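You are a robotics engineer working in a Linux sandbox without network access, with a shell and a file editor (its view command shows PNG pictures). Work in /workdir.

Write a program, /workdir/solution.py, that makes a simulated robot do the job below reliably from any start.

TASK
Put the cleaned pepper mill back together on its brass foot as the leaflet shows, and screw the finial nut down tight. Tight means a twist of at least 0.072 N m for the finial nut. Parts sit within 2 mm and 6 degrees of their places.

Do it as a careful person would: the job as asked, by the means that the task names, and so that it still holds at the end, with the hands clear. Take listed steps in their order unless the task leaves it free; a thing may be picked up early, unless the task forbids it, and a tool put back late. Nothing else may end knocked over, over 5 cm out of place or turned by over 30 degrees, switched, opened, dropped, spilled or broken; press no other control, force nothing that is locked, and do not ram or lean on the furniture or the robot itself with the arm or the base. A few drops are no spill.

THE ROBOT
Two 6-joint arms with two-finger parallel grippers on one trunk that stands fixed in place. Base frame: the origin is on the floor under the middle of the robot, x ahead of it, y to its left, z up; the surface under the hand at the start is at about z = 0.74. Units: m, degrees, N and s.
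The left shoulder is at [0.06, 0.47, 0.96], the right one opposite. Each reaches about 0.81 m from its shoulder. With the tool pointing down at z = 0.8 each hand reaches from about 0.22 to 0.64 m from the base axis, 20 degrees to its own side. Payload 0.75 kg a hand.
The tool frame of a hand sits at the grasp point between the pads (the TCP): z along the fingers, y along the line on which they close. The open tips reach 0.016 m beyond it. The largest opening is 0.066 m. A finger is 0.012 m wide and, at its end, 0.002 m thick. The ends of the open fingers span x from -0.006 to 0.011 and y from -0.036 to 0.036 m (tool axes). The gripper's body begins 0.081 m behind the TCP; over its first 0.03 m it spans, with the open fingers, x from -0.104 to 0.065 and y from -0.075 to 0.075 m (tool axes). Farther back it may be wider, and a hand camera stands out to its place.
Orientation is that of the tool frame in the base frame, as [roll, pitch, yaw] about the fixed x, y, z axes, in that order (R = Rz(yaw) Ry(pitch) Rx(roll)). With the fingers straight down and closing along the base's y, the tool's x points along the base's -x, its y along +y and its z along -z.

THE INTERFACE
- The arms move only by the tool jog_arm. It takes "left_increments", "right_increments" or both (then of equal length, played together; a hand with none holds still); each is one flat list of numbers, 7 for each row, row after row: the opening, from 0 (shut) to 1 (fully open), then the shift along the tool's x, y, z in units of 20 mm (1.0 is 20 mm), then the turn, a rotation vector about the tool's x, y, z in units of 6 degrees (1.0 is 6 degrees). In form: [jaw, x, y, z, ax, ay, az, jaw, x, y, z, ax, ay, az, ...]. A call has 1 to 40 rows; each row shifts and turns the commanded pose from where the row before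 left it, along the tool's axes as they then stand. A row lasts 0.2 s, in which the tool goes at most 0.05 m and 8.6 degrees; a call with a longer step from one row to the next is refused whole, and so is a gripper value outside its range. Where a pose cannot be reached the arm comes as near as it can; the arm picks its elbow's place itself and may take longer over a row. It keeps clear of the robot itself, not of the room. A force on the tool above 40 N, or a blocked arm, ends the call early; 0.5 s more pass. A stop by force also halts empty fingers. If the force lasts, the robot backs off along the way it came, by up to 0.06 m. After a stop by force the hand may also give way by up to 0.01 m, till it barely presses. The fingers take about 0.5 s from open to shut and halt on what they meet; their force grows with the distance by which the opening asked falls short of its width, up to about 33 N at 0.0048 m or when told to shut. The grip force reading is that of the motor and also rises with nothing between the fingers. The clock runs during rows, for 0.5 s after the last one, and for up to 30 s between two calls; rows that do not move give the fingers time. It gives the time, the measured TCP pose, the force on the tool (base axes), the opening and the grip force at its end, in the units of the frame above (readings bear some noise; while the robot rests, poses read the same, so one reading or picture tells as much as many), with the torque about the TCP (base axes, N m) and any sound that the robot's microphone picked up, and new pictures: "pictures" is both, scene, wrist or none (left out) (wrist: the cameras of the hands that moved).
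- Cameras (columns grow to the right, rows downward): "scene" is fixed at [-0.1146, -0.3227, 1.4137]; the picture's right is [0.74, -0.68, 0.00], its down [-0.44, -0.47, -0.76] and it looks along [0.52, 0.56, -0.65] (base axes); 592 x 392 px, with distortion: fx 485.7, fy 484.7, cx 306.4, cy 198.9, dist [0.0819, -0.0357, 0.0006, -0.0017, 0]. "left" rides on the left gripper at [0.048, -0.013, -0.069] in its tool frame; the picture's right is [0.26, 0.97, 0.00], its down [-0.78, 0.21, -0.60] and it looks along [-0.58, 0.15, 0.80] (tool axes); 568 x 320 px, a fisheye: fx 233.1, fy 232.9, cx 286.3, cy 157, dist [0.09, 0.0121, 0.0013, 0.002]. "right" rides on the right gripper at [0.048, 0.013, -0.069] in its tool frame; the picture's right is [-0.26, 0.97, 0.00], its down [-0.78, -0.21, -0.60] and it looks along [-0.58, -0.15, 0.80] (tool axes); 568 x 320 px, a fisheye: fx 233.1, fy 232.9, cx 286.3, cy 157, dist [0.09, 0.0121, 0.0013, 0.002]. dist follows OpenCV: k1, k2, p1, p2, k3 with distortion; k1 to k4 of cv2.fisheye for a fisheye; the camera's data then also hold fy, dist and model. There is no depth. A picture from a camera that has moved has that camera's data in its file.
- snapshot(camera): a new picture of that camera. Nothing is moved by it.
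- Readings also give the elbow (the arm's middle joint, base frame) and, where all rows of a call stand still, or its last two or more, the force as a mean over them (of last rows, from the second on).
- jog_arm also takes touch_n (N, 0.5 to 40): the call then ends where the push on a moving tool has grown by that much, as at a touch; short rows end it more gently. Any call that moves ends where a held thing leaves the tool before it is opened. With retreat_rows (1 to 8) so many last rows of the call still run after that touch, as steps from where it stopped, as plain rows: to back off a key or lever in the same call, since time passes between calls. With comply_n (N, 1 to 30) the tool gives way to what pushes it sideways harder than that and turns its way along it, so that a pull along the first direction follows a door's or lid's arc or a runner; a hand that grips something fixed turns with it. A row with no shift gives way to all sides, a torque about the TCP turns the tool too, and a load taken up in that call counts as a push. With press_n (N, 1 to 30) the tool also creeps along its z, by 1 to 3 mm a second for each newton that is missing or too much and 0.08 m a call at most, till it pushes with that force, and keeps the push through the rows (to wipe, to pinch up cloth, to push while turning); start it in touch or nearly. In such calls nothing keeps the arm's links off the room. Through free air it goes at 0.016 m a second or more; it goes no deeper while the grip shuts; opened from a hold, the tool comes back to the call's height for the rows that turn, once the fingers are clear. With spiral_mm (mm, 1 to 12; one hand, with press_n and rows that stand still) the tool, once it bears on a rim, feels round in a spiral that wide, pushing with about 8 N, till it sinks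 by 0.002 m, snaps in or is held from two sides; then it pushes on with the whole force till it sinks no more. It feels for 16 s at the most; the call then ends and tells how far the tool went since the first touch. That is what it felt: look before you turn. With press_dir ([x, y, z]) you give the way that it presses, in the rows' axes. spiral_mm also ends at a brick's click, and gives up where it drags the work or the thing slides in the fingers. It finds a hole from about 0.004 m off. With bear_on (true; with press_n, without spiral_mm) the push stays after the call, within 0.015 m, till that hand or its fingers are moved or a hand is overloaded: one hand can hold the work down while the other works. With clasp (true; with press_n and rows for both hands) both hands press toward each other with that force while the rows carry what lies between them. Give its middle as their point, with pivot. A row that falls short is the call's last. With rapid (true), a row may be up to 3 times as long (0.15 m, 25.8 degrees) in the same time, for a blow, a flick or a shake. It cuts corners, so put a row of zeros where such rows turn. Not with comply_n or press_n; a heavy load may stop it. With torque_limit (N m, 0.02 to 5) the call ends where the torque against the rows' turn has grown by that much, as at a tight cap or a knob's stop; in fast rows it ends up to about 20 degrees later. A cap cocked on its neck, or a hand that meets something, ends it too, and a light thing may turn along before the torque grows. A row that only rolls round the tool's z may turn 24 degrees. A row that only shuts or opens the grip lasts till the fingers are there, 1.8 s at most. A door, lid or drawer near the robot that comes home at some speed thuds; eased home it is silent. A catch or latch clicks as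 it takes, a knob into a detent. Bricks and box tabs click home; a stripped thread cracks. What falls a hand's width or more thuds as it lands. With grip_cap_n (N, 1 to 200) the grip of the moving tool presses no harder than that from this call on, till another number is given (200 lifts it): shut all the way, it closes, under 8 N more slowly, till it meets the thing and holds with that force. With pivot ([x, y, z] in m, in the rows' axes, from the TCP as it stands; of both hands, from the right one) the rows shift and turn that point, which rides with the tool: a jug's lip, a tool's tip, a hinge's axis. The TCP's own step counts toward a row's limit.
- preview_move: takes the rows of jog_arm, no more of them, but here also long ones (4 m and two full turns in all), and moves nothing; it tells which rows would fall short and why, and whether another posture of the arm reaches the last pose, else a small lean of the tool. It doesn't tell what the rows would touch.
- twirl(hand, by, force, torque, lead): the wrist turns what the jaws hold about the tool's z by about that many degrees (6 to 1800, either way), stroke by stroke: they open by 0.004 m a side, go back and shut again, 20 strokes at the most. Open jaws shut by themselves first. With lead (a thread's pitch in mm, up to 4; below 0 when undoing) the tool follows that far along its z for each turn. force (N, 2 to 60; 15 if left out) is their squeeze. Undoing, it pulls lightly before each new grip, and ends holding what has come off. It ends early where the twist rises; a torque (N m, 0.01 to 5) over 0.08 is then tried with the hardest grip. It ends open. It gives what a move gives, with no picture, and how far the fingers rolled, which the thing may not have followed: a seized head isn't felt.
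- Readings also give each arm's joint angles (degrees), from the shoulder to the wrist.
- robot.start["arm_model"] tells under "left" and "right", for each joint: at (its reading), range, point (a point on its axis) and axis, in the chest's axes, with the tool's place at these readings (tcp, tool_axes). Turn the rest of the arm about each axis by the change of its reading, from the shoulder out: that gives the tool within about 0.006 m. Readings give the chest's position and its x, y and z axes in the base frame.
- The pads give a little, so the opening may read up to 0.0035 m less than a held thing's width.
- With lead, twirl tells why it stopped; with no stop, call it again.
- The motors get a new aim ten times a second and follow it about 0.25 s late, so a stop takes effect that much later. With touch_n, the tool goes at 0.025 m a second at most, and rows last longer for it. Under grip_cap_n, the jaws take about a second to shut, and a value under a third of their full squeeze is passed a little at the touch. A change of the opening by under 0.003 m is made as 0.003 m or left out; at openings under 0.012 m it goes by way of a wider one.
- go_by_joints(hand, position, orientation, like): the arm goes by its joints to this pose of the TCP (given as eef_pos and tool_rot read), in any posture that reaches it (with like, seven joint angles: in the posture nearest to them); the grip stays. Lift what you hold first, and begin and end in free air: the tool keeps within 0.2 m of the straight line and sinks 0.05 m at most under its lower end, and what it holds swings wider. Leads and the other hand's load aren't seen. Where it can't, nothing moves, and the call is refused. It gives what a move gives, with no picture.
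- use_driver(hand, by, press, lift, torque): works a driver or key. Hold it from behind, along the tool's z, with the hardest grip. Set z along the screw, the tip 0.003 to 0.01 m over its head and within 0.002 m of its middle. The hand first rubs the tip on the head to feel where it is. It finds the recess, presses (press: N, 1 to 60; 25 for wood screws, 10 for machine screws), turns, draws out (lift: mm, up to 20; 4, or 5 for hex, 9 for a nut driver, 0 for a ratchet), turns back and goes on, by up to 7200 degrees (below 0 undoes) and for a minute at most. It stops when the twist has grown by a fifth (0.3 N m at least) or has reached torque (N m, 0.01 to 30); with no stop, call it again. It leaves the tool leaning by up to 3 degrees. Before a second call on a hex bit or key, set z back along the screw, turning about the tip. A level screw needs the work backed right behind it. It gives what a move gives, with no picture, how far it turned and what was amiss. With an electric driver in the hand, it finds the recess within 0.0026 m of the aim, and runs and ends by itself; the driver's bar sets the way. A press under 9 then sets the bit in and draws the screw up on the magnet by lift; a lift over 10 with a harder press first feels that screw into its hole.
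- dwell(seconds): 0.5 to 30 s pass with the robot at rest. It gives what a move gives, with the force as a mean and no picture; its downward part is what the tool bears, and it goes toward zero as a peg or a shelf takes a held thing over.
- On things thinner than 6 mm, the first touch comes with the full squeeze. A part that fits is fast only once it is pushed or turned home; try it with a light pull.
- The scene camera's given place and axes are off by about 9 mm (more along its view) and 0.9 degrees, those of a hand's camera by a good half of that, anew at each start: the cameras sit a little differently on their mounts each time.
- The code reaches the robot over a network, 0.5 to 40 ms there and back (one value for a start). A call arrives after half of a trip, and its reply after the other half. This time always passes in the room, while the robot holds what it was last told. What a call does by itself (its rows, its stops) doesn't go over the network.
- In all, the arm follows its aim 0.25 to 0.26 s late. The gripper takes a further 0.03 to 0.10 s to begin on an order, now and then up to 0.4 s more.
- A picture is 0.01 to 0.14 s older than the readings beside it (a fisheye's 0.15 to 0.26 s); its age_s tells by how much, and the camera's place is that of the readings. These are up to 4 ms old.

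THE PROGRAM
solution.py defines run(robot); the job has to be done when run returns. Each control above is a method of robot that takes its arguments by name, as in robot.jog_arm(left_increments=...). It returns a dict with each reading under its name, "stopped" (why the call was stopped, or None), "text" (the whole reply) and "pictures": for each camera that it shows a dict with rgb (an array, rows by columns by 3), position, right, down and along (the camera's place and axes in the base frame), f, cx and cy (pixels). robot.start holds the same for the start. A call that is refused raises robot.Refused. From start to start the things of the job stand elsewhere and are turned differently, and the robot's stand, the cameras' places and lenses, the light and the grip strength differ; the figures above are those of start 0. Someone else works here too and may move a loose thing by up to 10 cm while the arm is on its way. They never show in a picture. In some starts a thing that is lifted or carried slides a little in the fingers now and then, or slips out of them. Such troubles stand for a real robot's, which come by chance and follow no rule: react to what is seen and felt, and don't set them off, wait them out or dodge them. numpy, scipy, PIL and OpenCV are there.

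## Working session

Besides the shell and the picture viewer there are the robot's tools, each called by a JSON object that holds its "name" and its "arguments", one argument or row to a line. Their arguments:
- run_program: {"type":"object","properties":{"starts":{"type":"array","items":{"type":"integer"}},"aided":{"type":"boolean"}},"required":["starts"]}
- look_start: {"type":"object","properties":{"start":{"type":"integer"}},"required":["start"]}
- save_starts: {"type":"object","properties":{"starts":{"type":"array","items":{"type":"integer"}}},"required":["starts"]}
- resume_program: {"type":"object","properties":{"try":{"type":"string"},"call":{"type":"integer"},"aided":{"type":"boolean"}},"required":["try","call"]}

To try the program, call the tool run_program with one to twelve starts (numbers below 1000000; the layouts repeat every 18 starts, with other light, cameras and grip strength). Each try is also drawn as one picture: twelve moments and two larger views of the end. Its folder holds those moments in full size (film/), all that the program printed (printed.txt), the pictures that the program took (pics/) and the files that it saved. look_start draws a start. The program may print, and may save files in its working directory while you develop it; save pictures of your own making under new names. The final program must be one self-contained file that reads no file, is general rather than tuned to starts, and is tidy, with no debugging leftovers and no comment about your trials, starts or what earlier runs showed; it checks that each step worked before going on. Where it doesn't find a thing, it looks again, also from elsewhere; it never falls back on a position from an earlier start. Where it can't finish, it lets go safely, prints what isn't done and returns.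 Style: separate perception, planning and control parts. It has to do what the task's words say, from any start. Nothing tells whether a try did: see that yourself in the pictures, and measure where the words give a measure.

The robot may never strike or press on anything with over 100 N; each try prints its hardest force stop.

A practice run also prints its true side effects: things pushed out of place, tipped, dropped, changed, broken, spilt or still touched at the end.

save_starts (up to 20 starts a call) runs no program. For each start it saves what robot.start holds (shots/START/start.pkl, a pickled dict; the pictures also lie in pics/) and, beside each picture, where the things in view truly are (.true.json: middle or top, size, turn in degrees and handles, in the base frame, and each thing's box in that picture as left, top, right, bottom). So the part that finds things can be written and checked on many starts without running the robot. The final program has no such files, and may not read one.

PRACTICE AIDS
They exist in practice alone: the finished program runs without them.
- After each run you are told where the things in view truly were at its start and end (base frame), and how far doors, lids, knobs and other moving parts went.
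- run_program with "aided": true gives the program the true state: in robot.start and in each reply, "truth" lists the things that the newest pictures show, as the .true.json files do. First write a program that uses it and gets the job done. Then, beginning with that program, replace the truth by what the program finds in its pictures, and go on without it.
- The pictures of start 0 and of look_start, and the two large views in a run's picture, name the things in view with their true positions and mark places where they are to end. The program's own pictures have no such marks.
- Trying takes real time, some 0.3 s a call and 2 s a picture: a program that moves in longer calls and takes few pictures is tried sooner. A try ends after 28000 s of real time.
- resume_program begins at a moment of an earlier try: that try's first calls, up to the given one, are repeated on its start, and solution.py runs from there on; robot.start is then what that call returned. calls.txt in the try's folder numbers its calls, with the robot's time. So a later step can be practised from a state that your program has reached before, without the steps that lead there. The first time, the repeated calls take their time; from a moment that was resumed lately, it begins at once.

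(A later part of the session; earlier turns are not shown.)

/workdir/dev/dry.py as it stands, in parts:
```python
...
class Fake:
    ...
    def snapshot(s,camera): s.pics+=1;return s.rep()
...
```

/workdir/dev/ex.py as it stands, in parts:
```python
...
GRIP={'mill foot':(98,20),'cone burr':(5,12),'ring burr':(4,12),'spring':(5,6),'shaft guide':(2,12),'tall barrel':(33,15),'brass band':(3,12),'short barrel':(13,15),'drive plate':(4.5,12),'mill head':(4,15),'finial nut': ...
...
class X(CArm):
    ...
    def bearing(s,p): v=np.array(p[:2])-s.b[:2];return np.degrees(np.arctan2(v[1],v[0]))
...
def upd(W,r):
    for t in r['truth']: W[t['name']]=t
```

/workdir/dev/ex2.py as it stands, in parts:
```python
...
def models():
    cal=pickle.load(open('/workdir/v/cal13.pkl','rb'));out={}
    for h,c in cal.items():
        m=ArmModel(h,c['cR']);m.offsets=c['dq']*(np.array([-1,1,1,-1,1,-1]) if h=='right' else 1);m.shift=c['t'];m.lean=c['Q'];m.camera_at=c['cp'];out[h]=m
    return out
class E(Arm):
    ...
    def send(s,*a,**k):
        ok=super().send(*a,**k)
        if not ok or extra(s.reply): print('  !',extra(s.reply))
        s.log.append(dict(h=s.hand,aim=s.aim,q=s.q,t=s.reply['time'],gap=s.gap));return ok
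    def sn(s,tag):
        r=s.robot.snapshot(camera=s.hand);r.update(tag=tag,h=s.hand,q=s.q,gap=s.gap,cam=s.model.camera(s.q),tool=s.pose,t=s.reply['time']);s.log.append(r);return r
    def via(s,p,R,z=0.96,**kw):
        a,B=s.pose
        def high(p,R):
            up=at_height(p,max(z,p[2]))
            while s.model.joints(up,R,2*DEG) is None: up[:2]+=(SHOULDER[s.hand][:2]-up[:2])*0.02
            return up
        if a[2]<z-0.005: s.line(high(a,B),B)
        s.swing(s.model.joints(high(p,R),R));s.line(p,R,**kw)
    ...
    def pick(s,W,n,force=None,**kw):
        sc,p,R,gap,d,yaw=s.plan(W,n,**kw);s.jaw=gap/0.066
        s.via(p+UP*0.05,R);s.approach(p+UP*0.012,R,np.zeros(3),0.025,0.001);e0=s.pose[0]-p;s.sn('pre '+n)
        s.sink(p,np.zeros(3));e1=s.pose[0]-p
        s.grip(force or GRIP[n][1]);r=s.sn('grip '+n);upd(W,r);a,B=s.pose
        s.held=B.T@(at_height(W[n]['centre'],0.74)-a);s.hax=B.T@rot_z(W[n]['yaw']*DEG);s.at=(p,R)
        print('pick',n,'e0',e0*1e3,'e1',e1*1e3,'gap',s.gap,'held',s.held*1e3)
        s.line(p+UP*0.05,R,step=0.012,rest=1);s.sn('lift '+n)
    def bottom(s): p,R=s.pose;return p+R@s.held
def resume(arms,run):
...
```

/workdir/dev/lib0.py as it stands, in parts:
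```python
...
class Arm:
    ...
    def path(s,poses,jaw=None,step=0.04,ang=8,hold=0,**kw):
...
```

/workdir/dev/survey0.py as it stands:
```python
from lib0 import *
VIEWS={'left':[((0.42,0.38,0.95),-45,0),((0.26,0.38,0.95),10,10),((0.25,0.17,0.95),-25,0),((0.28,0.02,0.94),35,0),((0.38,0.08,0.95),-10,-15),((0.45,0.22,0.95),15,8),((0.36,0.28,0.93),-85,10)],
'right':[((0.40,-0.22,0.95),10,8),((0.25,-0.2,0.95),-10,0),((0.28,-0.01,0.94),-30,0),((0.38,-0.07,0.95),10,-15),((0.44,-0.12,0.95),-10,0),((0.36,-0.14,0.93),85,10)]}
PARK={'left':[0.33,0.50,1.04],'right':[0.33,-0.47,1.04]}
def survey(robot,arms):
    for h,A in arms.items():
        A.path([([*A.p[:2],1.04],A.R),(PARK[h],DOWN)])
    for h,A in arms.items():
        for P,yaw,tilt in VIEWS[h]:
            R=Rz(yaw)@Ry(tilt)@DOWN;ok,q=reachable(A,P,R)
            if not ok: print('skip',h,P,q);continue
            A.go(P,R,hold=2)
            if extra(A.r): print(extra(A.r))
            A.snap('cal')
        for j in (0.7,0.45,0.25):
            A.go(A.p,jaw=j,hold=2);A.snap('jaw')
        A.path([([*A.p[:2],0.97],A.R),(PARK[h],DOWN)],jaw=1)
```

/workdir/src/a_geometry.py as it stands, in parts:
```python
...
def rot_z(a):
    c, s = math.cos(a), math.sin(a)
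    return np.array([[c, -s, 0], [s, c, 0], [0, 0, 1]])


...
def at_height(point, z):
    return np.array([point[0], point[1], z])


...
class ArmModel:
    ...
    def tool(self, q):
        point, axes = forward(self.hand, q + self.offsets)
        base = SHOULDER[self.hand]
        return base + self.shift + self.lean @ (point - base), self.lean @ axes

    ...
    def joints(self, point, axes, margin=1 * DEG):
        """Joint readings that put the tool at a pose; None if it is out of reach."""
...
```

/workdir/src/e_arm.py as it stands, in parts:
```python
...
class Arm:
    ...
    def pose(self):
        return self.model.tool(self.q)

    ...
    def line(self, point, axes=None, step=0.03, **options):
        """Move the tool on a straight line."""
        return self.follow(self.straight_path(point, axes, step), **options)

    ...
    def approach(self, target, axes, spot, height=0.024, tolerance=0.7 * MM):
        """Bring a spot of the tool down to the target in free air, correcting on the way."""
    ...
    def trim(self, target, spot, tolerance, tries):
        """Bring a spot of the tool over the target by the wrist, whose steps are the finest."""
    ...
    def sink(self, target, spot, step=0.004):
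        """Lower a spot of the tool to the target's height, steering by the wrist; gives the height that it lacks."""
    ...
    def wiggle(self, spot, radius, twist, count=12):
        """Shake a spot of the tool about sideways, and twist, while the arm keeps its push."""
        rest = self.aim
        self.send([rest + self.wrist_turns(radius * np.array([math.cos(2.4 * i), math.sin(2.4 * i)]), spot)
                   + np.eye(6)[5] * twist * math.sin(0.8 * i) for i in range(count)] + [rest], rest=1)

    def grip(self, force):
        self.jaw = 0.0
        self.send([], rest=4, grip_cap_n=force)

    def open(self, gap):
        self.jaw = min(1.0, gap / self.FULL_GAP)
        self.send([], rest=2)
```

```bash
cd /workdir; cat dev/ex2.py; cat solution.py; cat dev/ex.py
```

```text
import sys;sys.path[:0]=['/workdir/dev','/workdir/src']
from e_arm import *
import pickle
from ex import NAMES,SIZE,GRIP,clearance,world,upd,tr,extra
np.set_printoptions(precision=2,suppress=True,linewidth=200)
PARK={'left':np.array([0.33,0.50,1.04]),'right':np.array([0.33,-0.47,1.04])}
def models():
    cal=pickle.load(open('/workdir/v/cal13.pkl','rb'));out={}
    for h,c in cal.items():
        m=ArmModel(h,c['cR']);m.offsets=c['dq']*(np.array([-1,1,1,-1,1,-1]) if h=='right' else 1);m.shift=c['t'];m.lean=c['Q'];m.camera_at=c['cp'];out[h]=m
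    return out
class E(Arm):
    log=[]
    def send(s,*a,**k):
        ok=super().send(*a,**k)
        if not ok or extra(s.reply): print('  !',extra(s.reply))
        s.log.append(dict(h=s.hand,aim=s.aim,q=s.q,t=s.reply['time'],gap=s.gap));return ok
    def sn(s,tag):
        r=s.robot.snapshot(camera=s.hand);r.update(tag=tag,h=s.hand,q=s.q,gap=s.gap,cam=s.model.camera(s.q),tool=s.pose,t=s.reply['time']);s.log.append(r);return r
    def via(s,p,R,z=0.96,**kw):
        a,B=s.pose
        def high(p,R):
            up=at_height(p,max(z,p[2]))
            while s.model.joints(up,R,2*DEG) is None: up[:2]+=(SHOULDER[s.hand][:2]-up[:2])*0.02
            return up
        if a[2]<z-0.005: s.line(high(a,B),B)
        s.swing(s.model.joints(high(p,R),R));s.line(p,R,**kw)
    def park(s): s.via(PARK[s.hand],DOWN)
    def plan(s,W,n,yaws=None,gx=0.004):
        c=np.array(W[n]['centre']);best=None;b=s.model.bearing(c);gap=min(0.066,SIZE[n][0]/1e3+0.016) if n!='mill foot' else 0.03
        for yaw in (np.arange(-165,166,15)*DEG+b if yaws is None else yaws):
            R=rot_z(yaw)@DOWN;p=at_height(c,0.74+GRIP[n][0]/1e3)-R@[gx,0,0.016]
            if any(s.model.joints(p+UP*z,R,3*DEG) is None for z in (0,0.04)): continue
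            d=min(clearance(p+[0,0,z],R,gap,W,[n]) for z in (0,0.02,0.04,0.06))
            sc=min(d,0.012)-abs(wrap(yaw-b))*1e-3
            if best is None or sc>best[0]: best=(sc,p,R,gap,d,yaw)
        return best
    def pick(s,W,n,force=None,**kw):
        sc,p,R,gap,d,yaw=s.plan(W,n,**kw);s.jaw=gap/0.066
        s.via(p+UP*0.05,R);s.approach(p+UP*0.012,R,np.zeros(3),0.025,0.001);e0=s.pose[0]-p;s.sn('pre '+n)
        s.sink(p,np.zeros(3));e1=s.pose[0]-p
        s.grip(force or GRIP[n][1]);r=s.sn('grip '+n);upd(W,r);a,B=s.pose
        s.held=B.T@(at_height(W[n]['centre'],0.74)-a);s.hax=B.T@rot_z(W[n]['yaw']*DEG);s.at=(p,R)
        print('pick',n,'e0',e0*1e3,'e1',e1*1e3,'gap',s.gap,'held',s.held*1e3)
        s.line(p+UP*0.05,R,step=0.012,rest=1);s.sn('lift '+n)
    def bottom(s): p,R=s.pose;return p+R@s.held
def resume(arms,run):
    log=pickle.load(open(f'/workdir/runs/{run}/log.pkl','rb'))
    for A in arms:
        A.aim=[r for r in log if 'aim' in r and r['h']==A.hand and r['t']<=A.reply['time']+0.05][-1]['aim']
        A.slack=np.clip((A.aim-A.q-A.centre)/A.FRICTION,-1,1)
    W=world(13)
    for r in log:
        if 'truth' in r and r['t']<=A.reply['time']+0.05: upd(W,r)
    return W
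import sys;sys.path.insert(0,'/workdir/dev')
from ex2 import *
def lower(A,T,z):
    d=A.sink(at_height(T,z),A.held);e=(A.bottom()-at_height(T,0.74))*1e3
    print(' %.0f:(%.1f %.1f %.1f)'%((z-0.74)*1e3,e[0],e[1],d*1e3),end='')
    return d
def wiggle(A,T,r,yaw):
    z=A.bottom()[2];A.wiggle(A.held,r,yaw*DEG);print(' W',(A.bottom()-at_height(T,0.74))*1e3,end='');return z-A.bottom()[2]
GRIP['finial nut']=(4,20)
def run(robot):
    M=models();L,R=[E(robot,M[h]) for h in HANDS];W=resume((L,R),'011_start13')
    try:
        n='finial nut';A=L;W['mill foot']['stack']=123
        A.pick(W,n,20,gx=0.0005);upd(W,robot.snapshot(camera='scene'));F=W['mill foot'];T=np.array(F['centre'])
        Rt=rot_z(A.model.bearing(T))@DOWN
        A.via(at_height(T,0.902)-Rt@A.held,Rt,z=0.90-(Rt@A.held)[2])
        e=A.approach(at_height(T,0.878),Rt,A.held);A.sn('hover '+n)
        lower(A,T,0.869);lower(A,T,0.864);wiggle(A,T,0.001,0)
        r=A.sn('low '+n);print('\n  ',tr(r,n),tr(r,'mill foot'))
        A.follow([A.q],rest=2);print((A.bottom()-at_height(T,0.74))*1e3)
        e5=np.eye(6)[5]
        def roll(to,step,**k):
            d=to*DEG-A.aim[5];n=int(abs(d)/step/DEG)+1;return A.send([A.aim+e5*d*(i+1)/n for i in range(n)],**k)
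        for stroke in range(10):
            done=False
            while A.aim[5]>-160*DEG:
                ok=roll(max(-165,A.aim[5]/DEG-55),12,rest=1)
                lag=(A.aim-A.q)[5]/DEG;tz=(A.pose[1].T@A.reply['left_ft_torque'])[2]
                print('(%.0f lag %.2f tz %.2f)'%(A.q[5]/DEG,lag,tz),end='')
                if abs(lag)>1.5 or not ok or tz<-0.2: done=True;break
            r=A.sn('twirl');print('\n',(A.bottom()-at_height(T,0.74))*1e3,A.gap,[tr(r,k) for k in (n,'mill head','mill foot')])
            A.open(0.034)
            if done: break
            roll(165,22);A.trim(T,A.held,0.0007,2);A.grip(20)
        A.jaw=1;A.line(A.pose[0]+UP*0.05)
    finally:
        pickle.dump(E.log,open('log.pkl','wb'))
"""helpers for aided physical experiments (offline calibration of start 13)"""
from lib1 import *
import json,glob
NAMES=['mill foot','cone burr','ring burr','spring','shaft guide','tall barrel','brass band','short barrel','drive plate','mill head','finial nut']
SIZE=dict(zip(NAMES,[(64,134),(23,17),(32,14),(14,16),(37,8),(58,48),(54,12),(56,29),(39,12),(57,32),(22,20)]))
# height of the finger ends over the part's bottom, grip force
GRIP={'mill foot':(98,20),'cone burr':(5,12),'ring burr':(4,12),'spring':(5,6),'shaft guide':(2,12),'tall barrel':(33,15),'brass band':(3,12),'short barrel':(13,15),'drive plate':(4.5,12),'mill head':(4,15),'finial nut':(9,12)}
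def box(x,y,z,n=0.01):
    g=[np.linspace(a/1e3,b/1e3,int((b-a)/1e3/n)+2) for a,b in (x,y,z)]
    P=np.stack(np.meshgrid(*g,indexing='ij'),-1);m=np.ones(P.shape[:3],bool);m[1:-1,1:-1,1:-1]=False
    return P[m]
BODY=np.vstack([box((-24,24),(-80,80),(-105,-76)),box((-118,-60),(-24,24),(-142,-92)),box((-60,28),(-28,28),(-200,-100)),box((24,65),(-28,28),(-100,-55))])
def fingers(gap):
    P=[]
    for z in np.linspace(16,-75,16):
        t=min(1,(16-z)/60)
        for s in (-1,1): P.append(box((-2-26*t,10+18*t),sorted((s*gap*500,s*(gap*500+3+27*t))),(z,z+0.01)))
    return np.vstack(P)
def clearance(p,R,gap,W,skip):
    P=np.vstack([BODY,fingers(gap)])@R.T+p;d=[np.max([P[:,0]-0.168,P[:,2]-0.825],0).min()]
    for n,t in W.items():
        c=np.array(t['centre'])
        if n=='pepper mill leaflet':
            Q=(P-c)@Rz(t['yaw']+90);d.append(np.max([-(Q[:,0]+0.096-(P[:,2]-0.74)*0.40)*0.93,np.abs(Q[:,1])-0.21,P[:,2]-1.005],0).min())
        elif n in SIZE and n not in skip:
            r=np.hypot(*(P[:,:2]-c[:2]).T)
            for rr,h in ([(32,16),(5,134),(29,t.get('stack',16))] if n=='mill foot' else [(SIZE[n][0]/2,SIZE[n][1])]): d.append(np.max([r-rr/1e3,P[:,2]-0.74-h/1e3],0).min())
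    return min(d)
class X(CArm):
    def can(s,p,R,m=3):
        v=np.array(p[:2])-s.b[:2];a=np.arctan2(v[1],v[0])
        for sg in (1,-1):
            q0=np.radians([0,30,70,0,80,0.]);q0[0]=a*s.k.ax[0,2];x=s.k.fk(q0)[1].T@R;q0[5]=np.arctan2(x[1,0],x[0,0])*np.sign(s.k.ax[5]@s.k.R0[:,2])
            c=s.c;q=s.k.ik(c['Q'].T@(np.array(p)-s.b-c['t'])+s.b,c['Q'].T@R,q0)-c['dq']
            return np.linalg.norm(s.tfk(q)[0]-p)<1e-4 and (q>LO+np.radians(m)).all() and (q<HI-np.radians(m)).all() and q[2]>np.radians(20)
    def bearing(s,p): v=np.array(p[:2])-s.b[:2];return np.degrees(np.arctan2(v[1],v[0]))
    def tcmd(s): return s.tfk(s.qc())
    def via(s,p,R,z=0.96,**kw):
        a,B=s.tcmd();p=np.array(p,float)
        if a[2]<z-0.005:
            up=np.array([*a[:2],z])
            while not s.can(up,B,1): up[:2]+=(s.b[:2]-up[:2])*0.02
            s.tgo(up,B)
        t=np.array([*p[:2],max(z,p[2])])
        while not s.can(t,R,1): t[:2]+=(s.b[:2]-t[:2])*0.02
        s.jgo(t,R);s.tgo(p,R,**kw)
    def jgo(s,p,R,q=None,**kw):
        q0=s.qc()
        if q is None:
            v=np.array(p[:2])-s.b[:2];g=np.radians([0,30,70,0,80,0.]);g[0]=np.arctan2(v[1],v[0])*s.k.ax[0,2];x=s.k.fk(g)[1].T@R;g[5]=np.arctan2(x[1,0],x[0,0])*np.sign(s.k.ax[5]@s.k.R0[:,2])
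            c=s.c;q=s.k.ik(c['Q'].T@(np.array(p)-s.b-c['t'])+s.b,c['Q'].T@R,g)-c['dq']
        assert (q>LO).all() and (q<HI).all(),np.degrees(q)
        n=int(np.degrees(np.abs(q-q0).max())/6)+1
        s.path([s.k.fk(q0+(q-q0)*(i+1)/n) for i in range(n)],**kw)
        if extra(s.r): print(extra(s.r))
        if s.r['stopped']: raise RuntimeError(s.r['stopped'])
    def park(s): s.via(PARK[s.h],DOWN)
    def plan(s,W,n,tilts=(0,10,20,30),yaws=None):
        c=np.array(W[n]['centre']);best=None;b=s.bearing(c);gap=min(0.066,SIZE[n][0]/1e3+0.016) if n!='mill foot' else 0.03
        for tilt in tilts:
            for yaw in (np.arange(-165,166,15)+b if yaws is None else yaws):
              for sg in ((1,-1) if tilt else (1,)):
                R=Rz(yaw)@Ry(-tilt*sg)@DOWN;p=np.array([*c[:2],0.74+GRIP[n][0]/1e3+0.005*np.sin(np.radians(tilt))])-R@[0.004,0,0.016]
                if not(s.can(p,R) and s.can(p+[0,0,0.04],R)): continue
                d=min(clearance(p+[0,0,z],R,gap,W,[n]) for z in (0,0.02,0.04,0.06))
                sc=min(d,0.012)-tilt*2e-4-abs((yaw-b+180)%360-180)*1e-5
                if best is None or sc>best[0]: best=(sc,p,R,gap,d,yaw,tilt*sg)
        return best
    def pick(s,W,n,**kw):
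        sc,p,R,gap,d,yaw,tilt=s.plan(W,n,**kw);print('pick',n,s.h,'clear %.3f yaw %.0f tilt %d'%(d,yaw,tilt))
        s.jaw=gap/0.066;s.via(p+[0,0,0.06],R);s.tgo(p+[0,0,0.02],R,hold=2,step=0.01);s.fine(p+[0,0,0.02],R,n=2,tol=0.001);s.sn('pre '+n)
        s.down(p,R);s.sn('at '+n)
        s.go(s.p,jaw=0,hold=6,grip_cap_n=GRIP[n][1]);r=s.sn('grip '+n);a,B=s.true()
        print('   gap',s.r[s.h+'_finger_gap'],s.r[s.h+'_grip_force'],'off',(a-p)*1e3,tr(r,n))
        s.held=(B.T@(np.array([*W[n]['centre'][:2],0.74])-a),B.T);s.at=(p,R)
        s.tgo(p+[0,0,0.04],R,step=0.01,hold=2);r=s.sn('lift '+n);print('   lifted',tr(r,n),s.r[s.h+'_finger_gap'])
    def down(s,p,R,step=0.005,**kw):
        """monotone move with the joints' lag fed forward"""
        d=np.radians([0.35,0.62,0.55,0.1,0.15,0.25]);sag=np.radians([0.03,-0.5,0.05,0,-0.15,0.1])
        a,B=s.true();n=int(np.ceil(np.linalg.norm(p-a)/step));q0=s.qm();qs=[]
        for i in range(n):
            q=s.tik(a+(p-a)*(i+1)/n,R);dq=q-q0
            qs.append(q+sag+d*np.clip(dq/np.radians(0.06),-1,1));q0=q
        s.path([s.k.fk(q) for q in qs],hold=2,**kw)
        if s.r['stopped']: s.p,s.R=s.meas()
        return (s.true()[0]-p)*1e3
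    def put(s,n,p,R):
        s.via(p+[0,0,0.03],R);s.tgo(p+[0,0,0.015],R,hold=1);e=s.down(p+[0,0,0.0005],R)
        s.go(s.p,jaw=min(1,(s.r[s.h+'_finger_gap']+0.016)/0.066),hold=4);s.tgo(p+[0,0,0.06],R,step=0.015,hold=2);r=s.sn('put '+n);print('   put',e,tr(r,n))
def world(start):
    D={}
    for f in glob.glob(f'/workdir/shots/{start}/**/*.true.json',recursive=True):
        for t in json.load(open(f))['things']: D[t['name']]=t
    return D
def upd(W,r):
    for t in r['truth']: W[t['name']]=t
```

```bash
cd /workdir; cat runs/013_start13/printed.txt; echo; cat runs/012_start13/printed.txt; echo; tail -30 runs/011_start13/printed.txt; ls runs/013_start13 runs/013_start13/pics | head -40; cat dev/lib1.py; cat dev/cam.py; cat dev/mont.py
```

```text
pick finial nut e0 [-0.43  0.89 11.53] e1 [ 1.   -0.71  1.2 ] gap 0.021 held [ 0.4  -0.47 19.12]
 129:(-0.1 1.3 4.6) 124:(0.5 -0.8 6.5) W [  0.42  -0.28 128.33]
   ([0.317, -0.012, 0.878], 19.0, 0) ([0.317, -0.012, 0.807], -63.0, 0)
[  0.2    0.37 129.51]
(-52 lag 0.01 tz -0.15)(-107 lag -0.02 tz -0.12)(-162 lag 0.04 tz -0.12)
 [  2.99  -1.53 135.17] 0.021 [([0.32, -0.016, 0.885], -146.0, 0), ([0.317, -0.012, 0.847], -78.0, 0), ([0.317, -0.011, 0.807], -63.0, 0)]
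  ! ['heard: thud']
(110 lag -0.03 tz -0.08)(55 lag -0.23 tz -0.15)(-0 lag 0.12 tz -0.12)(-55 lag -0.04 tz -0.10)(-110 lag -0.09 tz -0.12)(-165 lag -0.17 tz -0.13)
 [  0.08   0.98 138.7 ] 0.0 [([0.36, -0.081, 0.75], -155.0, 0), ([0.317, -0.012, 0.847], -78.0, 0), ([0.317, -0.011, 0.807], -63.0, 0)]
(110 lag 0.05 tz -0.14)(55 lag -0.01 tz -0.14)(0 lag -0.12 tz -0.07)(-55 lag -0.00 tz -0.09)(-110 lag -0.06 tz -0.13)(-165 lag 0.06 tz -0.16)
 [  0.39   0.7  140.52] 0.0 [([0.36, -0.081, 0.75], -155.0, 0), ([0.317, -0.012, 0.847], -78.0, 0), ([0.317, -0.011, 0.807], -63.0, 0)]
(110 lag 0.03 tz -0.12)(55 lag -0.22 tz -0.15)(0 lag -0.05 tz -0.16)(-55 lag -0.01 tz -0.08)(-110 lag -0.17 tz -0.12)(-165 lag -0.05 tz -0.12)
 [ -0.46   1.78 140.97] 0.0 [([0.36, -0.081, 0.75], -155.0, 0), ([0.317, -0.012, 0.847], -78.0, 0), ([0.317, -0.011, 0.807], -63.0, 0)]
(110 lag -0.16 tz -0.11)(55 lag -0.20 tz -0.08)(0 lag -0.05 tz -0.12)(-55 lag -0.12 tz -0.11)(-110 lag 0.08 tz -0.10)(-165 lag 0.12 tz -0.12)
 [  1.55  -1.9  141.79] 0.0 [([0.36, -0.081, 0.75], -155.0, 0), ([0.317, -0.012, 0.847], -78.0, 0), ([0.317, -0.011, 0.807], -63.0, 0)]
(110 lag -0.08 tz -0.08)(55 lag -0.12 tz -0.09)(-0 lag -0.03 tz -0.10)(-55 lag 0.03 tz -0.15)(-110 lag 0.04 tz -0.05)(-165 lag -0.17 tz -0.17)
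 [ -0.08  -0.35 142.58] 0.0 [([0.36, -0.081, 0.75], -155.0, 0), ([0.317, -0.012, 0.847], -78.0, 0), ([0.317, -0.011, 0.807], -63.0, 0)]
(110 lag 0.06 tz -0.13)(55 lag -0.11 tz -0.07)(0 lag -0.14 tz -0.10)(-55 lag -0.30 tz -0.11)(-110 lag 0.10 tz -0.13)(-165 lag -0.14 tz -0.14)
 [  1.14   0.92 142.75] 0.0 [([0.36, -0.081, 0.75], -155.0, 0), ([0.317, -0.012, 0.847], -78.0, 0), ([0.317, -0.011, 0.807], -63.0, 0)]
(110 lag -0.25 tz -0.11)(55 lag -0.20 tz -0.14)(-0 lag 0.03 tz -0.16)(-55 lag 0.00 tz -0.05)(-110 lag -0.02 tz -0.10)(-165 lag -0.07 tz -0.09)
 [ -0.17   0.7  143.28] 0.0 [([0.36, -0.081, 0.75], -155.0, 0), ([0.317, -0.012, 0.847], -78.0, 0), ([0.317, -0.011, 0.807], -63.0, 0)]
(110 lag -0.04 tz -0.15)(55 lag -0.04 tz -0.14)(0 lag -0.33 tz -0.15)(-55 lag -0.33 tz -0.10)(-110 lag -0.25 tz -0.12)(-165 lag -0.29 tz -0.12)
 [ -0.15   0.37 143.4 ] 0.0 [([0.36, -0.081, 0.75], -155.0, 0), ([0.317, -0.012, 0.847], -78.0, 0), ([0.317, -0.011, 0.807], -63.0, 0)]
(110 lag 0.06 tz -0.13)(55 lag -0.48 tz -0.09)(0 lag -0.39 tz -0.15)(-55 lag -0.08 tz -0.12)(-110 lag -0.30 tz -0.11)(-165 lag -0.41 tz -0.13)
 [  0.94   0.03 143.96] 0.0 [([0.36, -0.081, 0.75], -155.0, 0), ([0.317, -0.012, 0.847], -78.0, 0), ([0.317, -0.011, 0.807], -63.0, 0)]

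pick finial nut e0 [ 0.05  0.14 13.17] e1 [ 0.11  0.41 -1.1 ] gap 0.021 held [ 0.2  -0.37 18.7 ]
 129:(1.0 -0.8 4.8) 124:(0.2 0.1 4.3) W [  0.19   0.33 128.16]
   ([0.317, -0.012, 0.878], 19.0, 0) ([0.317, -0.012, 0.807], -63.0, 0)
665.2 ['fingers rolled: 128.0', 'strokes: 6', 'stopped: the arm has no room for the strokes'] [ -2.2    4.77 119.5 ] [  60.44   43.43   56.99    3.36   81.78 -174.93] 0.0197
[([0.315, -0.01, 0.878], -105.0, 0), ([0.315, -0.011, 0.847], -86.0, 0), ([0.315, -0.01, 0.807], -71.0, 0)]
696.3 ['fingers rolled: 3.0', 'strokes: 3', 'stopped: the arm has no room for the strokes'] [ -2.57   4.26 119.68] [  60.67   43.43   56.96    2.95   81.75 -174.86] 0.0194
[([0.314, -0.01, 0.878], -103.0, 0), ([0.315, -0.01, 0.847], -86.0, 0), ([0.315, -0.01, 0.807], -71.0, 0)]
723.9 ['fingers rolled: 2.0', 'strokes: 3', 'stopped: the arm has no room for the strokes'] [ -1.28   3.72 119.48] [  60.94   43.5    56.87    2.01   81.55 -174.85] 0.0192
[([0.315, -0.01, 0.878], -97.0, 0), ([0.315, -0.01, 0.847], -84.0, 0), ([0.315, -0.01, 0.807], -70.0, 0)]
745.8 ['fingers rolled: 3.0', 'strokes: 3', 'stopped: the arm has no room for the strokes'] [ -0.05   1.86 119.86] [  61.18   43.52   56.78    1.35   81.09 -174.83] 0.0193
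[([0.315, -0.01, 0.878], -97.0, 0), ([0.315, -0.01, 0.847], -84.0, 0), ([0.315, -0.01, 0.807], -70.0, 0)]
Traceback (most recent call last):
  File "solution.py", line 22, in run
    A.resync();A.jaw=1;A.line(A.pose[0]+UP*0.05)
                       ~~~~~~^^^^^^^^^^^^^^^^^^^
  File "/workdir/src/e_arm.py", line 95, in line
    return self.follow(self.straight_path(point, axes, step), **options)
                       ~~~~~~~~~~~~~~~~~~^^^^^^^^^^^^^^^^^^^
  File "/workdir/src/e_arm.py", line 90, in straight_path
    raise Trouble("a straight move leaves the %s arm's reach" % self.hand)
e_arm.Trouble: a straight move leaves the left arm's reach

   ([0.317, -0.012, 0.847], -77.0, 0) ([0.317, -0.012, 0.807], -63.0, 0)
  DONE ([0.317, -0.012, 0.847], -77.0, 0) ([0.317, -0.012, 0.807], -63.0, 0)
pick finial nut e0 [ 0.9   0.04 14.03] e1 [5.5  1.16 3.44] gap 0.0205 held [ 8.37 -0.19 28.38]
  trim 0.65 z -3.2 tilt 1.3 127:(0.7 -0.7 6.2) S ([0.318, -0.013, 0.883], -103.0, 1) W [  0.1    0.74 129.46] 125:(0.6 -0.4 3.9)
   ([0.317, -0.013, 0.879], -103.0, 2) ([0.317, -0.012, 0.807], -63.0, 0)
time: 634.9
left_eef_pos: [0.3178, -0.0137, 0.9018]
left_tool_rot: [-176.6, 2.1, 59.1]
left_ft_force: [0.5, -0.4, 0.5]
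left_mean force: [-1.44, 2.41, -0.26]
left_ft_torque: [0.1, 0.02, 0.03]
left_finger_gap: 0.0524
left_grip_force: 0.1
left_joint angles: [60.7, 45.5, 0.0, 49.6, 3.4, 86.8, -60.6]
left_elbow: [0.1851, 0.2471, 1.1281]
right_eef_pos: [0.3292, -0.4711, 1.0451]
right_tool_rot: [-179.1, 4.5, -179.4]
right_ft_force: [-0.6, -0.6, 0.0]
right_mean force: [-0.09, 0.0, -0.03]
right_ft_torque: [0.01, 0.01, -0.03]
right_finger_gap: 0.0658
right_grip_force: 0.0
right_joint angles: [0.4, -19.9, 0.0, 113.4, -0.9, 82.0, -0.1]
right_elbow: [0.014, -0.4699, 1.2619]
chest position: [0.0002, 0.0001, 0.9601]
chest axes: [[1.0, 0.0, 0.0], [0.0, 1.0, 0.0], [0.0, 0.0, 1.0]]
fingers rolled: 32.0
strokes: 2
stopped: the twist at the wrist rose to the torque asked for
[([0.318, -0.012, 0.878], -137.0, 0), ([0.319, -0.013, 0.847], -82.0, 0), ([0.318, -0.012, 0.807], -67.0, 0)]
runs/013_start13:
calls.txt
film
film.png
log.pkl
pics
printed.txt
solution.py

runs/013_start13/pics:
479_left.json
479_left.png
482_left.json
482_left.png
484_left.json
484_left.png
485_scene.json
485_scene.png
493_left.json
493_left.png
497_left.json
497_left.png
502_left.json
502_left.png
514_left.json
514_left.png
524_left.json
524_left.png
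535_left.json
535_left.png
547_left.json
547_left.png
559_left.json
559_left.png
570_left.json
570_left.png
583_left.json
583_left.png
593_left.json
593_left.png
from survey0 import *
from cam import Cam
class CArm(Arm):
    def __init__(s,robot,h,log,cal):
        super().__init__(robot,h,log);s.c=cal[h];s.b=s.k.pt[1]
    def tfk(s,q):
        c=s.c;p,R=s.k.fk(q+c['dq']);return c['Q']@(p-s.b)+s.b+c['t'],c['Q']@R
    def tik(s,p,R):
        c=s.c;return s.k.ik(c['Q'].T@(np.array(p)-s.b-c['t'])+s.b,c['Q'].T@R,s.qread()+c['dq'])-c['dq']
    def true(s): return s.tfk(s.qm())
    def tgo(s,p,R,**kw):
        q=s.tik(p,R);assert (q>LO).all() and (q<HI).all() and np.linalg.norm(s.tfk(q)[0]-p)<1e-3,np.degrees(q)
        s.go(*s.k.fk(q),**kw)
        if extra(s.r): print(extra(s.r))
        if s.r['stopped']: s.p,s.R=s.meas()
    def fine(s,p,R,n=4,tol=0.0006,verbose=False):
        d=np.radians([0.35,0.58,0.47,0.1,0.12,0.25]);sag=np.radians([-0.07,-0.42,0.1,0,-0.3,0])
        q=s.tik(p,R);last=np.zeros(6)
        for i in range(n):
            e=q-s.qm();a,B=s.true()
            if verbose: print('   fine',(a-p)*1e3,np.degrees(e))
            if np.linalg.norm(a-p)<tol: break
            qc=s.qc();sg=np.sign(e)
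            new=np.where(sg==last,qc+e,q+sag+sg*d*0.8);new=np.where(np.abs(e)<np.radians(0.04),qc,new);last=sg
            s.go(*s.k.fk(new),hold=2)
        return (s.true()[0]-p)*1e3
    def sn(s,tag):
        r=s.snap(tag);p,R=s.true();r['cam']=(p+R@s.c['cp'],R@s.c['cR']);r['tool']=(p,R);return r
def tr(r,n):
    for t in r['truth']:
        if t['name']==n: return t['centre'],t['yaw'],t['tilt']
def look_at(A,cpos,target,up=np.array([0,0,1.]),below=12):
    z=np.array(target)-cpos;z/=np.linalg.norm(z);x=np.cross(up,z);x/=np.linalg.norm(x)
    # tool y level, picture upside down as usual
    y=np.cross(z,x);Rt=np.c_[-y,x,z]@Ry(35-below)
    return cpos-Rt@A.c['cp'],Rt
import numpy as np,cv2
from lib0 import *
class Cam:
    def __init__(s,p):
        s.p=np.array(p['position']);s.R=Ro.from_matrix(np.array([p['right'],p['down'],p['along']]).T).as_matrix()
        s.f=np.array([p['f'],p['fy']]);s.c=np.array([p['cx'],p['cy']]);s.k=np.array(p['dist']);s.fish=p['model']=='fisheye';s.rgb=p.get('rgb')
    def pix(s,X):
        X=np.asarray(X,float)
        if s.fish:
            r=np.hypot(X[...,0],X[...,1])+1e-12;t=np.arctan2(r,X[...,2]);t2=t*t;k=s.k
            d=t*(1+t2*(k[0]+t2*(k[1]+t2*(k[2]+t2*k[3]))))
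            return X[...,:2]*(d/r)[...,None]*s.f+s.c
        x=X[...,0]/X[...,2];y=X[...,1]/X[...,2];r2=x*x+y*y;k1,k2,p1,p2,k3=s.k
        g=1+r2*(k1+r2*(k2+r2*k3))
        return np.stack([x*g+2*p1*x*y+p2*(r2+2*x*x),y*g+p1*(r2+2*y*y)+2*p2*x*y],-1)*s.f+s.c
    def ray(s,uv):
        m=(np.asarray(uv,float)-s.c)/s.f;d=np.hypot(m[...,0],m[...,1])+1e-12;t=d.copy();k=s.k
        for i in range(8):
            t2=t*t;t=t-(t*(1+t2*(k[0]+t2*(k[1]+t2*(k[2]+t2*k[3]))))-d)/(1+t2*(3*k[0]+t2*(5*k[1]+t2*(7*k[2]+t2*9*k[3]))))
        return np.concatenate([m*(np.sin(t)/d)[...,None],np.cos(t)[...,None]],-1)
    def proj(s,W): return s.pix((np.asarray(W)-s.p)@s.R)
    def onz(s,uv,z):
        d=s.ray(uv)@s.R.T
        return s.p+d*((z-s.p[2])/d[...,2])[...,None]
import cv2,numpy as np,sys
def mont(ims,cols,out,scale=1,labels=None):
    ims=[cv2.imread(i) if isinstance(i,str) else i for i in ims]
    ims=[cv2.resize(i,None,fx=scale,fy=scale,interpolation=cv2.INTER_CUBIC) if scale!=1 else i.copy() for i in ims]
    H=max(i.shape[0] for i in ims);W=max(i.shape[1] for i in ims)
    ims=[cv2.copyMakeBorder(i,0,H-i.shape[0],0,W-i.shape[1],0) for i in ims]
    if labels:
        for i,l in zip(ims,labels): cv2.putText(i,str(l),(3,14),0,0.45,(0,255,255),1)
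    while len(ims)%cols: ims.append(np.zeros_like(ims[0]))
    cv2.imwrite(out,np.vstack([np.hstack(ims[r:r+cols]) for r in range(0,len(ims),cols)]))
if __name__=='__main__':
    import os
    mont(sys.argv[4:],int(sys.argv[2]),sys.argv[1],float(sys.argv[3]),[os.path.basename(a) for a in sys.argv[4:]])
```

View /workdir/start0/pics/000_scene.png

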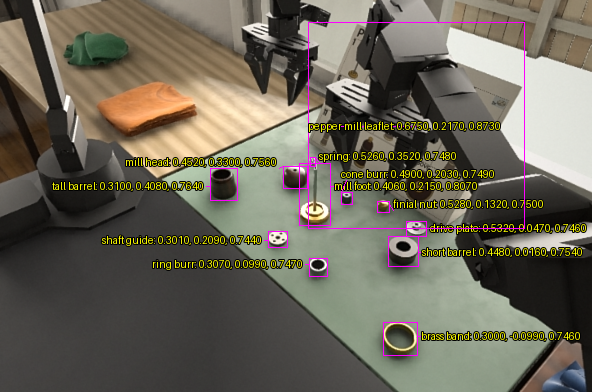

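```bash
cd /workdir; cat > dev/w1.py <<'E'
import sys;sys.path[:0]=['/workdir/dev','/workdir/src']
from ex2 import *
log=pickle.load(open(sys.argv[1],'rb'));M=models()
for r in log[int(sys.argv[2]):int(sys.argv[3])]:
    if 'aim' in r:
        m=M[r['h']];print('%.1f'%r['t'],'aim',r['aim']/DEG,'lag',(r['aim']-r['q'])/DEG,'z aim %.1f z %.1f'%(m.tool(r['aim'])[0][2]*1e3,m.tool(r['q'])[0][2]*1e3),r['gap'])
    else: print(r['tag'])
E
python3 dev/w1.py runs/013_start13/log.pkl 0 80; sed -n 420,470p runs/013_start13/calls.txt | cut -c1-200
```

```text
584.5 aim [ 52.44  37.02  52.74   3.64  91.44 -27.59] lag [ 0.2   0.12 -1.87 -0.05  1.37 -0.08] z aim 961.1 z 952.4 0.0377
586.0 aim [ 52.57  44.75  69.08   3.52  68.02 -27.44] lag [ 0.18 -0.72  0.96  0.1  -0.12  0.48] z aim 806.3 z 804.2 0.0377
587.1 aim [ 52.29  45.94  69.51   3.52  66.41 -27.67] lag [-0.02 -0.87  1.05  0.1   0.29  0.26] z aim 793.4 z 790.3 0.0377
588.3 aim [ 52.27  46.01  70.34   3.75  65.7  -26.75] lag [-0.04 -0.87  1.07  0.28  0.29  0.63] z aim 788.8 z 785.8 0.0377
589.8 aim [ 52.27  46.89  70.5    3.82  64.67 -27.26] lag [-0.02 -0.81  0.97  0.37  0.47  0.09] z aim 780.0 z 777.1 0.0377
590.9 aim [ 52.28  47.41  70.08   3.65  64.1  -27.04] lag [-0.02 -0.86  0.49  0.13  0.17  0.25] z aim 777.2 z 771.5 0.0377
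pre finial nut
592.3 aim [ 52.28  48.64  70.07   3.7   62.62 -27.07] lag [-0.01 -0.9   0.78  0.2   0.03  0.3 ] z aim 766.0 z 761.2 0.0377
594.4 aim [ 52.28  48.64  70.07   3.7   62.62 -27.07] lag [-0.01 -1.16  0.84  0.29  0.26  0.26] z aim 766.0 z 759.1 0.021
grip finial nut
596.1 aim [ 52.25  42.54  68.56   3.65  68.84 -27.41] lag [ 0.01 -2.29 -0.35  0.08  0.68  0.32] z aim 829.3 z 806.4 0.021
lift finial nut
597.5 aim [ 51.82  35.48  59.81   3.66  84.97 -27.64] lag [-0.15 -1.78 -1.22  0.08  1.2   0.03] z aim 938.3 z 915.7 0.021
599.8 aim [60.58 42.97 49.36  3.36 88.79  2.77] lag [ 0.23 -0.42 -0.99  0.29  0.85  0.73] z aim 922.2 z 913.0 0.021
600.5 aim [60.28 42.37 49.84  3.53 88.64  2.55] lag [-0.06 -1.14 -0.31  0.37  0.82  0.52] z aim 925.4 z 912.9 0.021
601.7 aim [60.28 42.37 49.84  3.53 88.64  2.55] lag [-0.06 -1.14 -0.31  0.37  0.82  0.52] z aim 925.4 z 912.9 0.021
602.8 aim [60.23 41.31 51.65  4.07 87.64  3.29] lag [-0.11 -2.13  0.38  0.35  0.34  0.42] z aim 926.1 z 907.7 0.021
604.1 aim [60.24 41.16 53.04  3.55 85.9   2.52] lag [-0.12 -2.13  0.31  0.27  0.46  0.11] z aim 920.3 z 901.6 0.021
605.2 aim [60.29 42.51 53.61  3.72 85.18  2.74] lag [-0.04 -0.8  -0.51  0.23  1.26  0.38] z aim 904.4 z 894.1 0.021
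hover finial nut
606.4 aim [60.29 42.76 54.33  3.72 84.22  2.74] lag [-0.02 -0.7   0.19  0.32  0.15  0.38] z aim 898.4 z 892.7 0.021
607.5 aim [60.29 42.97 54.89  3.99 83.22  2.72] lag [-0.04 -0.55  0.29  0.51  0.3   0.33] z aim 893.4 z 889.7 0.021
610.8 aim [60.29 42.97 54.89  3.99 83.22  2.72] lag [-0.02 -0.71  0.16  0.5   0.39  0.25] z aim 893.4 z 887.5 0.021
low finial nut
612.0 aim [60.26 41.68 53.26  3.55 84.39  3.07] lag [-0.03 -1.97 -1.29  0.05  1.16  0.59] z aim 914.3 z 888.6 0.021
613.7 aim [ 60.26  41.68  53.26   3.55  84.39 -51.93] lag [ 0.   -1.99 -0.75 -0.07  0.58  0.01] z aim 914.3 z 891.3 0.021
615.4 aim [  60.26   41.68   53.26    3.55   84.39 -106.93] lag [-0.04 -1.93 -0.34  0.08  0.57 -0.02] z aim 914.3 z 894.0 0.021
617.1 aim [  60.26   41.68   53.26    3.55   84.39 -161.93] lag [-0.01 -1.92 -0.29  0.15  0.55  0.04] z aim 914.3 z 894.3 0.021
twirl
618.3 aim [  60.26   41.68   53.26    3.55   84.39 -161.93] lag [-0.03 -1.94 -0.16  0.22  0.32  0.01] z aim 914.3 z 894.8 0.034
621.8 aim [ 60.26  41.68  53.26   3.55  84.39 165.  ] lag [ 0.02 -1.84 -0.34  0.34  1.04  0.76] z aim 914.3 z 894.9 0.034
622.7 aim [ 60.26  41.68  53.26   4.25  85.64 164.9 ] lag [ 0.02 -1.71 -0.49  0.4   1.24  0.27] z aim 914.2 z 895.2 0.034
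625.1 aim [ 60.26  41.68  53.26   4.25  85.64 164.9 ] lag [ 0.02 -1.74 -0.45  0.23  1.07  0.28] z aim 914.2 z 895.3 0.0
626.8 aim [ 60.26  41.68  53.26   4.25  85.64 109.9 ] lag [ 0.   -1.61 -0.6   0.19  1.09 -0.03] z aim 914.2 z 895.7 0.0
628.6 aim [60.26 41.68 53.26  4.25 85.64 54.9 ] lag [ 0.04 -1.63 -0.35  0.24  0.43 -0.23] z aim 914.2 z 896.8 0.0
630.5 aim [60.26 41.68 53.26  4.25 85.64 -0.1 ] lag [ 0.02 -1.57 -0.44  0.43  1.    0.12] z aim 914.2 z 896.8 0.0
632.2 aim [ 60.26  41.68  53.26   4.25  85.64 -55.1 ] lag [ 0.04 -1.53 -0.46  0.27  0.6  -0.04] z aim 914.2 z 897.2 0.0
633.9 aim [  60.26   41.68   53.26    4.25   85.64 -110.1 ] lag [ 0.04 -1.52 -0.42  0.22  0.66 -0.09] z aim 914.2 z 897.5 0.0
635.6 aim [  60.26   41.68   53.26    4.25   85.64 -165.  ] lag [ 0.05 -1.47 -0.45  0.36  0.87 -0.17] z aim 914.2 z 897.8 0.0
twirl
636.8 aim [  60.26   41.68   53.26    4.25   85.64 -165.  ] lag [ 0.05 -1.54 -0.27  0.35  0.65  0.21] z aim 914.2 z 898.0 0.034
640.3 aim [ 60.26  41.68  53.26   4.25  85.64 165.  ] lag [ 0.07 -1.51 -0.23  0.26  0.9   0.82] z aim 914.2 z 898.6 0.034
642.8 aim [ 60.26  41.68  53.26   4.25  85.64 165.  ] lag [ 0.07 -1.45 -0.38  0.38  0.96  0.4 ] z aim 914.2 z 898.3 0.0
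644.5 aim [ 60.26  41.68  53.26   4.25  85.64 110.  ] lag [ 0.03 -1.41 -0.39  0.38  0.61  0.05] z aim 914.2 z 898.7 0.0
646.2 aim [60.26 41.68 53.26  4.25 85.64 55.  ] lag [ 0.07 -1.36 -0.5   0.29  0.93 -0.01] z aim 914.2 z 898.6 0.0
648.0 aim [60.26 41.68 53.26  4.25 85.64  0.  ] lag [ 0.08 -1.31 -0.53  0.22  0.85 -0.12] z aim 914.2 z 898.9 0.0
649.7 aim [ 60.26  41.68  53.26   4.25  85.64 -55.  ] lag [ 0.07 -1.33 -0.45  0.27  0.76 -0.  ] z aim 914.2 z 899.1 0.0
651.4 aim [  60.26   41.68   53.26    4.25   85.64 -110.  ] lag [ 0.09 -1.32 -0.4   0.4   0.84 -0.06] z aim 914.2 z 899.5 0.0
653.1 aim [  60.26   41.68   53.26    4.25   85.64 -165.  ] lag [ 0.08 -1.3  -0.41  0.32  0.87  0.06] z aim 914.2 z 899.6 0.0
twirl
654.3 aim [  60.26   41.68   53.26    4.25   85.64 -165.  ] lag [ 0.1  -1.28 -0.42  0.22  0.89  0.09] z aim 914.2 z 899.7 0.034
657.8 aim [ 60.26  41.68  53.26   4.25  85.64 165.  ] lag [ 0.1  -1.33 -0.33  0.27  0.83  0.94] z aim 914.2 z 899.7 0.034
660.1 aim [ 60.26  41.68  53.26   4.25  85.64 165.  ] lag [ 0.07 -1.33 -0.37  0.21  0.68  0.3 ] z aim 914.2 z 899.6 0.0
661.9 aim [ 60.26  41.68  53.26   4.25  85.64 110.  ] lag [ 0.1  -1.27 -0.37  0.23  0.93  0.03] z aim 914.2 z 900.1 0.0
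663.6 aim [60.26 41.68 53.26  4.25 85.64 55.  ] lag [ 0.07 -1.19 -0.52  0.26  0.65 -0.22] z aim 914.2 z 900.1 0.0
665.3 aim [60.26 41.68 53.26  4.25 85.64  0.  ] lag [ 0.08 -1.24 -0.35  0.22  0.39 -0.05] z aim 914.2 z 900.6 0.0
667.0 aim [ 60.26  41.68  53.26   4.25  85.64 -55.  ] lag [ 0.09 -1.29 -0.35  0.45  0.86 -0.01] z aim 914.2 z 900.1 0.0
668.8 aim [  60.26   41.68   53.26    4.25   85.64 -110.  ] lag [ 0.08 -1.25 -0.45  0.34  0.69 -0.17] z aim 914.2 z 899.9 0.0
670.5 aim [  60.26   41.68   53.26    4.25   85.64 -165.  ] lag [ 0.09 -1.21 -0.49  0.24  0.57 -0.05] z aim 914.2 z 900.1 0.0
twirl
671.6 aim [  60.26   41.68   53.26    4.25   85.64 -165.  ] lag [ 0.08 -1.23 -0.35  0.25  0.45  0.14] z aim 914.2 z 900.6 0.034
675.1 aim [ 60.26  41.68  53.26   4.25  85.64 165.  ] lag [ 0.06 -1.18 -0.51  0.17  0.81  1.02] z aim 914.2 z 900.3 0.034
676.1 aim [ 60.26  41.68  53.26   4.19  85.47 165.01] lag [ 0.12 -1.31 -0.28  0.09  0.24  0.75] z aim 914.2 z 900.3 0.034
677.0 aim [ 60.26  41.68  53.26   4.24  85.12 165.  ] lag [ 0.07 -1.2  -0.41  0.17  0.56  0.73] z aim 914.2 z 900.5 0.034
679.3 aim [ 60.26  41.68  53.26   4.24  85.12 165.  ] lag [ 0.13 -1.21 -0.5   0.13  0.77  0.41] z aim 914.2 z 900.0 0.0
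681.1 aim [ 60.26  41.68  53.26   4.24  85.12 110.  ] lag [ 0.1  -1.24 -0.39  0.23  0.73 -0.16] z aim 914.2 z 900.3 0.0
682.9 aim [60.26 41.68 53.26  4.24 85.12 55.  ] lag [ 0.08 -1.14 -0.58  0.34  1.05 -0.2 ] z aim 914.2 z 900.3 0.0
684.6 aim [60.26 41.68 53.26  4.24 85.12 -0.  ] lag [ 0.11 -1.12 -0.54  0.21  0.84 -0.05] z aim 914.2 z 900.7 0.0
686.3 aim [ 60.26  41.68  53.26   4.24  85.12 -55.  ] lag [ 0.13 -1.15 -0.47  0.14  0.78 -0.12] z aim 914.2 z 900.8 0.0
688.0 aim [  60.26   41.68   53.26    4.24   85.12 -110.  ] lag [ 0.12 -1.14 -0.5   0.15  0.88  0.08] z aim 914.2 z 900.7 0.0
689.9 aim [  60.26   41.68   53.26    4.24   85.12 -165.  ] lag [ 0.09 -1.15 -0.45  0.23  1.08  0.12] z aim 914.2 z 900.9 0.0
twirl
691.2 aim [  60.26   41.68   53.26    4.24   85.12 -165.  ] lag [ 0.13 -1.19 -0.43  0.3   0.97  0.24] z aim 914.2 z 900.6 0.034
694.7 aim [ 60.26  41.68  53.26   4.24  85.12 165.  ] lag [ 0.11 -1.13 -0.25  0.45  0.81  0.86] z aim 914.2 z 902.0 0.034
695.6 aim [ 60.26  41.68  53.26   4.57  85.78 164.96] lag [ 0.1  -1.13 -0.52  0.5   1.27  0.34] z aim 914.2 z 900.7 0.034
698.0 aim [ 60.26  41.68  53.26   4.57  85.78 164.96] lag [ 0.12 -1.07 -0.64  0.21  1.25  0.39] z aim 914.2 z 900.7 0.0
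699.7 aim [ 60.26  41.68  53.26   4.57  85.78 109.96] lag [ 0.11 -1.11 -0.49  0.39  0.88 -0.08] z aim 914.2 z 901.0 0.0
701.4 aim [60.26 41.68 53.26  4.57 85.78 54.96] lag [ 0.08 -1.06 -0.58  0.33  0.89 -0.12] z aim 914.2 z 901.1 0.0
703.1 aim [60.26 41.68 53.26  4.57 85.78 -0.04] lag [ 0.09 -1.06 -0.44  0.15  0.63 -0.03] z aim 914.2 z 901.8 0.0
704.9 aim [ 60.26  41.68  53.26   4.57  85.78 -55.04] lag [ 0.1  -1.09 -0.42  0.28  1.21  0.03] z aim 914.2 z 901.6 0.0
420 569.2 s snapshot
421 570.3 s jog_arm
422 577.2 s jog_arm
423 578.0 s jog_arm
424 584.5 s jog_arm
425 586.0 s jog_arm
426 587.1 s jog_arm
427 588.3 s jog_arm
428 589.8 s jog_arm
429 590.9 s jog_arm
430 590.9 s snapshot
431 592.3 s jog_arm
432 594.4 s jog_arm
433 594.4 s snapshot
434 596.1 s jog_arm
435 596.1 s snapshot
436 596.2 s snapshot
437 597.5 s jog_arm
438 599.8 s jog_arm
439 600.5 s jog_arm
440 601.7 s jog_arm
441 602.8 s jog_arm
442 604.1 s jog_arm
443 605.2 s jog_arm
444 605.2 s snapshot
445 606.4 s jog_arm
446 607.5 s jog_arm
447 610.8 s jog_arm
448 610.9 s snapshot
449 612.0 s jog_arm
450 613.7 s jog_arm
451 615.4 s jog_arm
452 617.1 s jog_arm
453 617.2 s snapshot
454 618.3 s jog_arm
455 621.8 s jog_arm
456 622.7 s jog_arm
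457 625.1 s jog_arm
458 626.8 s jog_arm
459 628.6 s jog_arm
460 630.5 s jog_arm
461 632.2 s jog_arm
462 633.9 s jog_arm
463 635.6 s jog_arm
464 635.6 s snapshot
465 636.8 s jog_arm
466 640.3 s jog_arm
467 642.8 s jog_arm
468 644.5 s jog_arm
469 646.2 s jog_arm
470 648.0 s jog_arm
```

```bash
cd /workdir; cat > solution.py <<'E'
import sys;sys.path.insert(0,'/workdir/dev')
from ex2 import *
GRIP['finial nut']=(4,20)
def lower(A,T,z):
    d=A.sink(at_height(T,z),A.held);e=(A.bottom()-at_height(T,0.74))*1e3
    print(' %.0f:(%.1f %.1f %.1f)'%((z-0.74)*1e3,e[0],e[1],d*1e3),end='')
    return d
def run(robot):
    M=models();L,R=[E(robot,M[h]) for h in HANDS];W=resume((L,R),'011_start13')
    try:
        n='finial nut';A=L;W['mill foot']['stack']=123
        A.pick(W,n,20,gx=0.0005);upd(W,robot.snapshot(camera='scene'));F=W['mill foot'];T=np.array(F['centre'])
        Rt=rot_z(A.model.bearing(T)+160*DEG)@DOWN
        A.via(at_height(T,0.902)-Rt@A.held,Rt,z=0.90-(Rt@A.held)[2]);print('q5',A.q[5]/DEG)
        e=A.approach(at_height(T,0.878),Rt,A.held);A.sn('hover '+n)
        lower(A,T,0.869);lower(A,T,0.864);lower(A,T,0.858);A.wiggle(A.held,0.001,0)
        r=A.sn('low '+n);print('\n  ',tr(r,n),tr(r,'mill foot'))
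        e5=np.eye(6)[5]
        def dz(d):
            p,a=A.model.tool(A.aim);return A.model.joints(p+UP*d,a,0)
        def roll(to,step,**k):
            d=to*DEG-A.aim[5];n=int(abs(d)/step/DEG)+1;return A.send([A.aim+e5*d*(i+1)/n for i in range(n)],**k)
        for stroke in range(9):
            done=False
            while A.aim[5]>-160*DEG:
                ok=roll(max(-165,A.aim[5]/DEG-55),12,rest=2)
                lag=(A.aim-A.q)[5]/DEG;tz=(A.pose[1].T@A.reply['left_ft_torque'])[2]
                print('(%.0f lag %.2f tz %.2f z %.1f f %.1f)'%(A.q[5]/DEG,lag,tz,A.bottom()[2]*1e3-740,A.reply['left_mean force'][2]),end='')
                if abs(lag)>1.5 or not ok or tz<-0.3: done=True;break
            r=A.sn('twirl');print('\n',(A.bottom()-at_height(T,0.74))*1e3,A.gap,[tr(r,k) for k in (n,'mill head','mill foot')])
            A.send([dz(0.008)],rest=1);A.open(0.034);print('   open',(A.bottom()-at_height(T,0.74))*1e3)
            if done: break
            roll(165,22);A.trim(T,A.held,0.0007,2);print('   back',(A.bottom()-at_height(T,0.74))*1e3);A.grip(20);A.send([dz(-0.008)],rest=1)
            if A.gap<0.015: break
        A.jaw=1;A.line(A.pose[0]+UP*0.05)
    finally:
        pickle.dump(E.log,open('log.pkl','wb'))
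E
```

```text
(no output)
```

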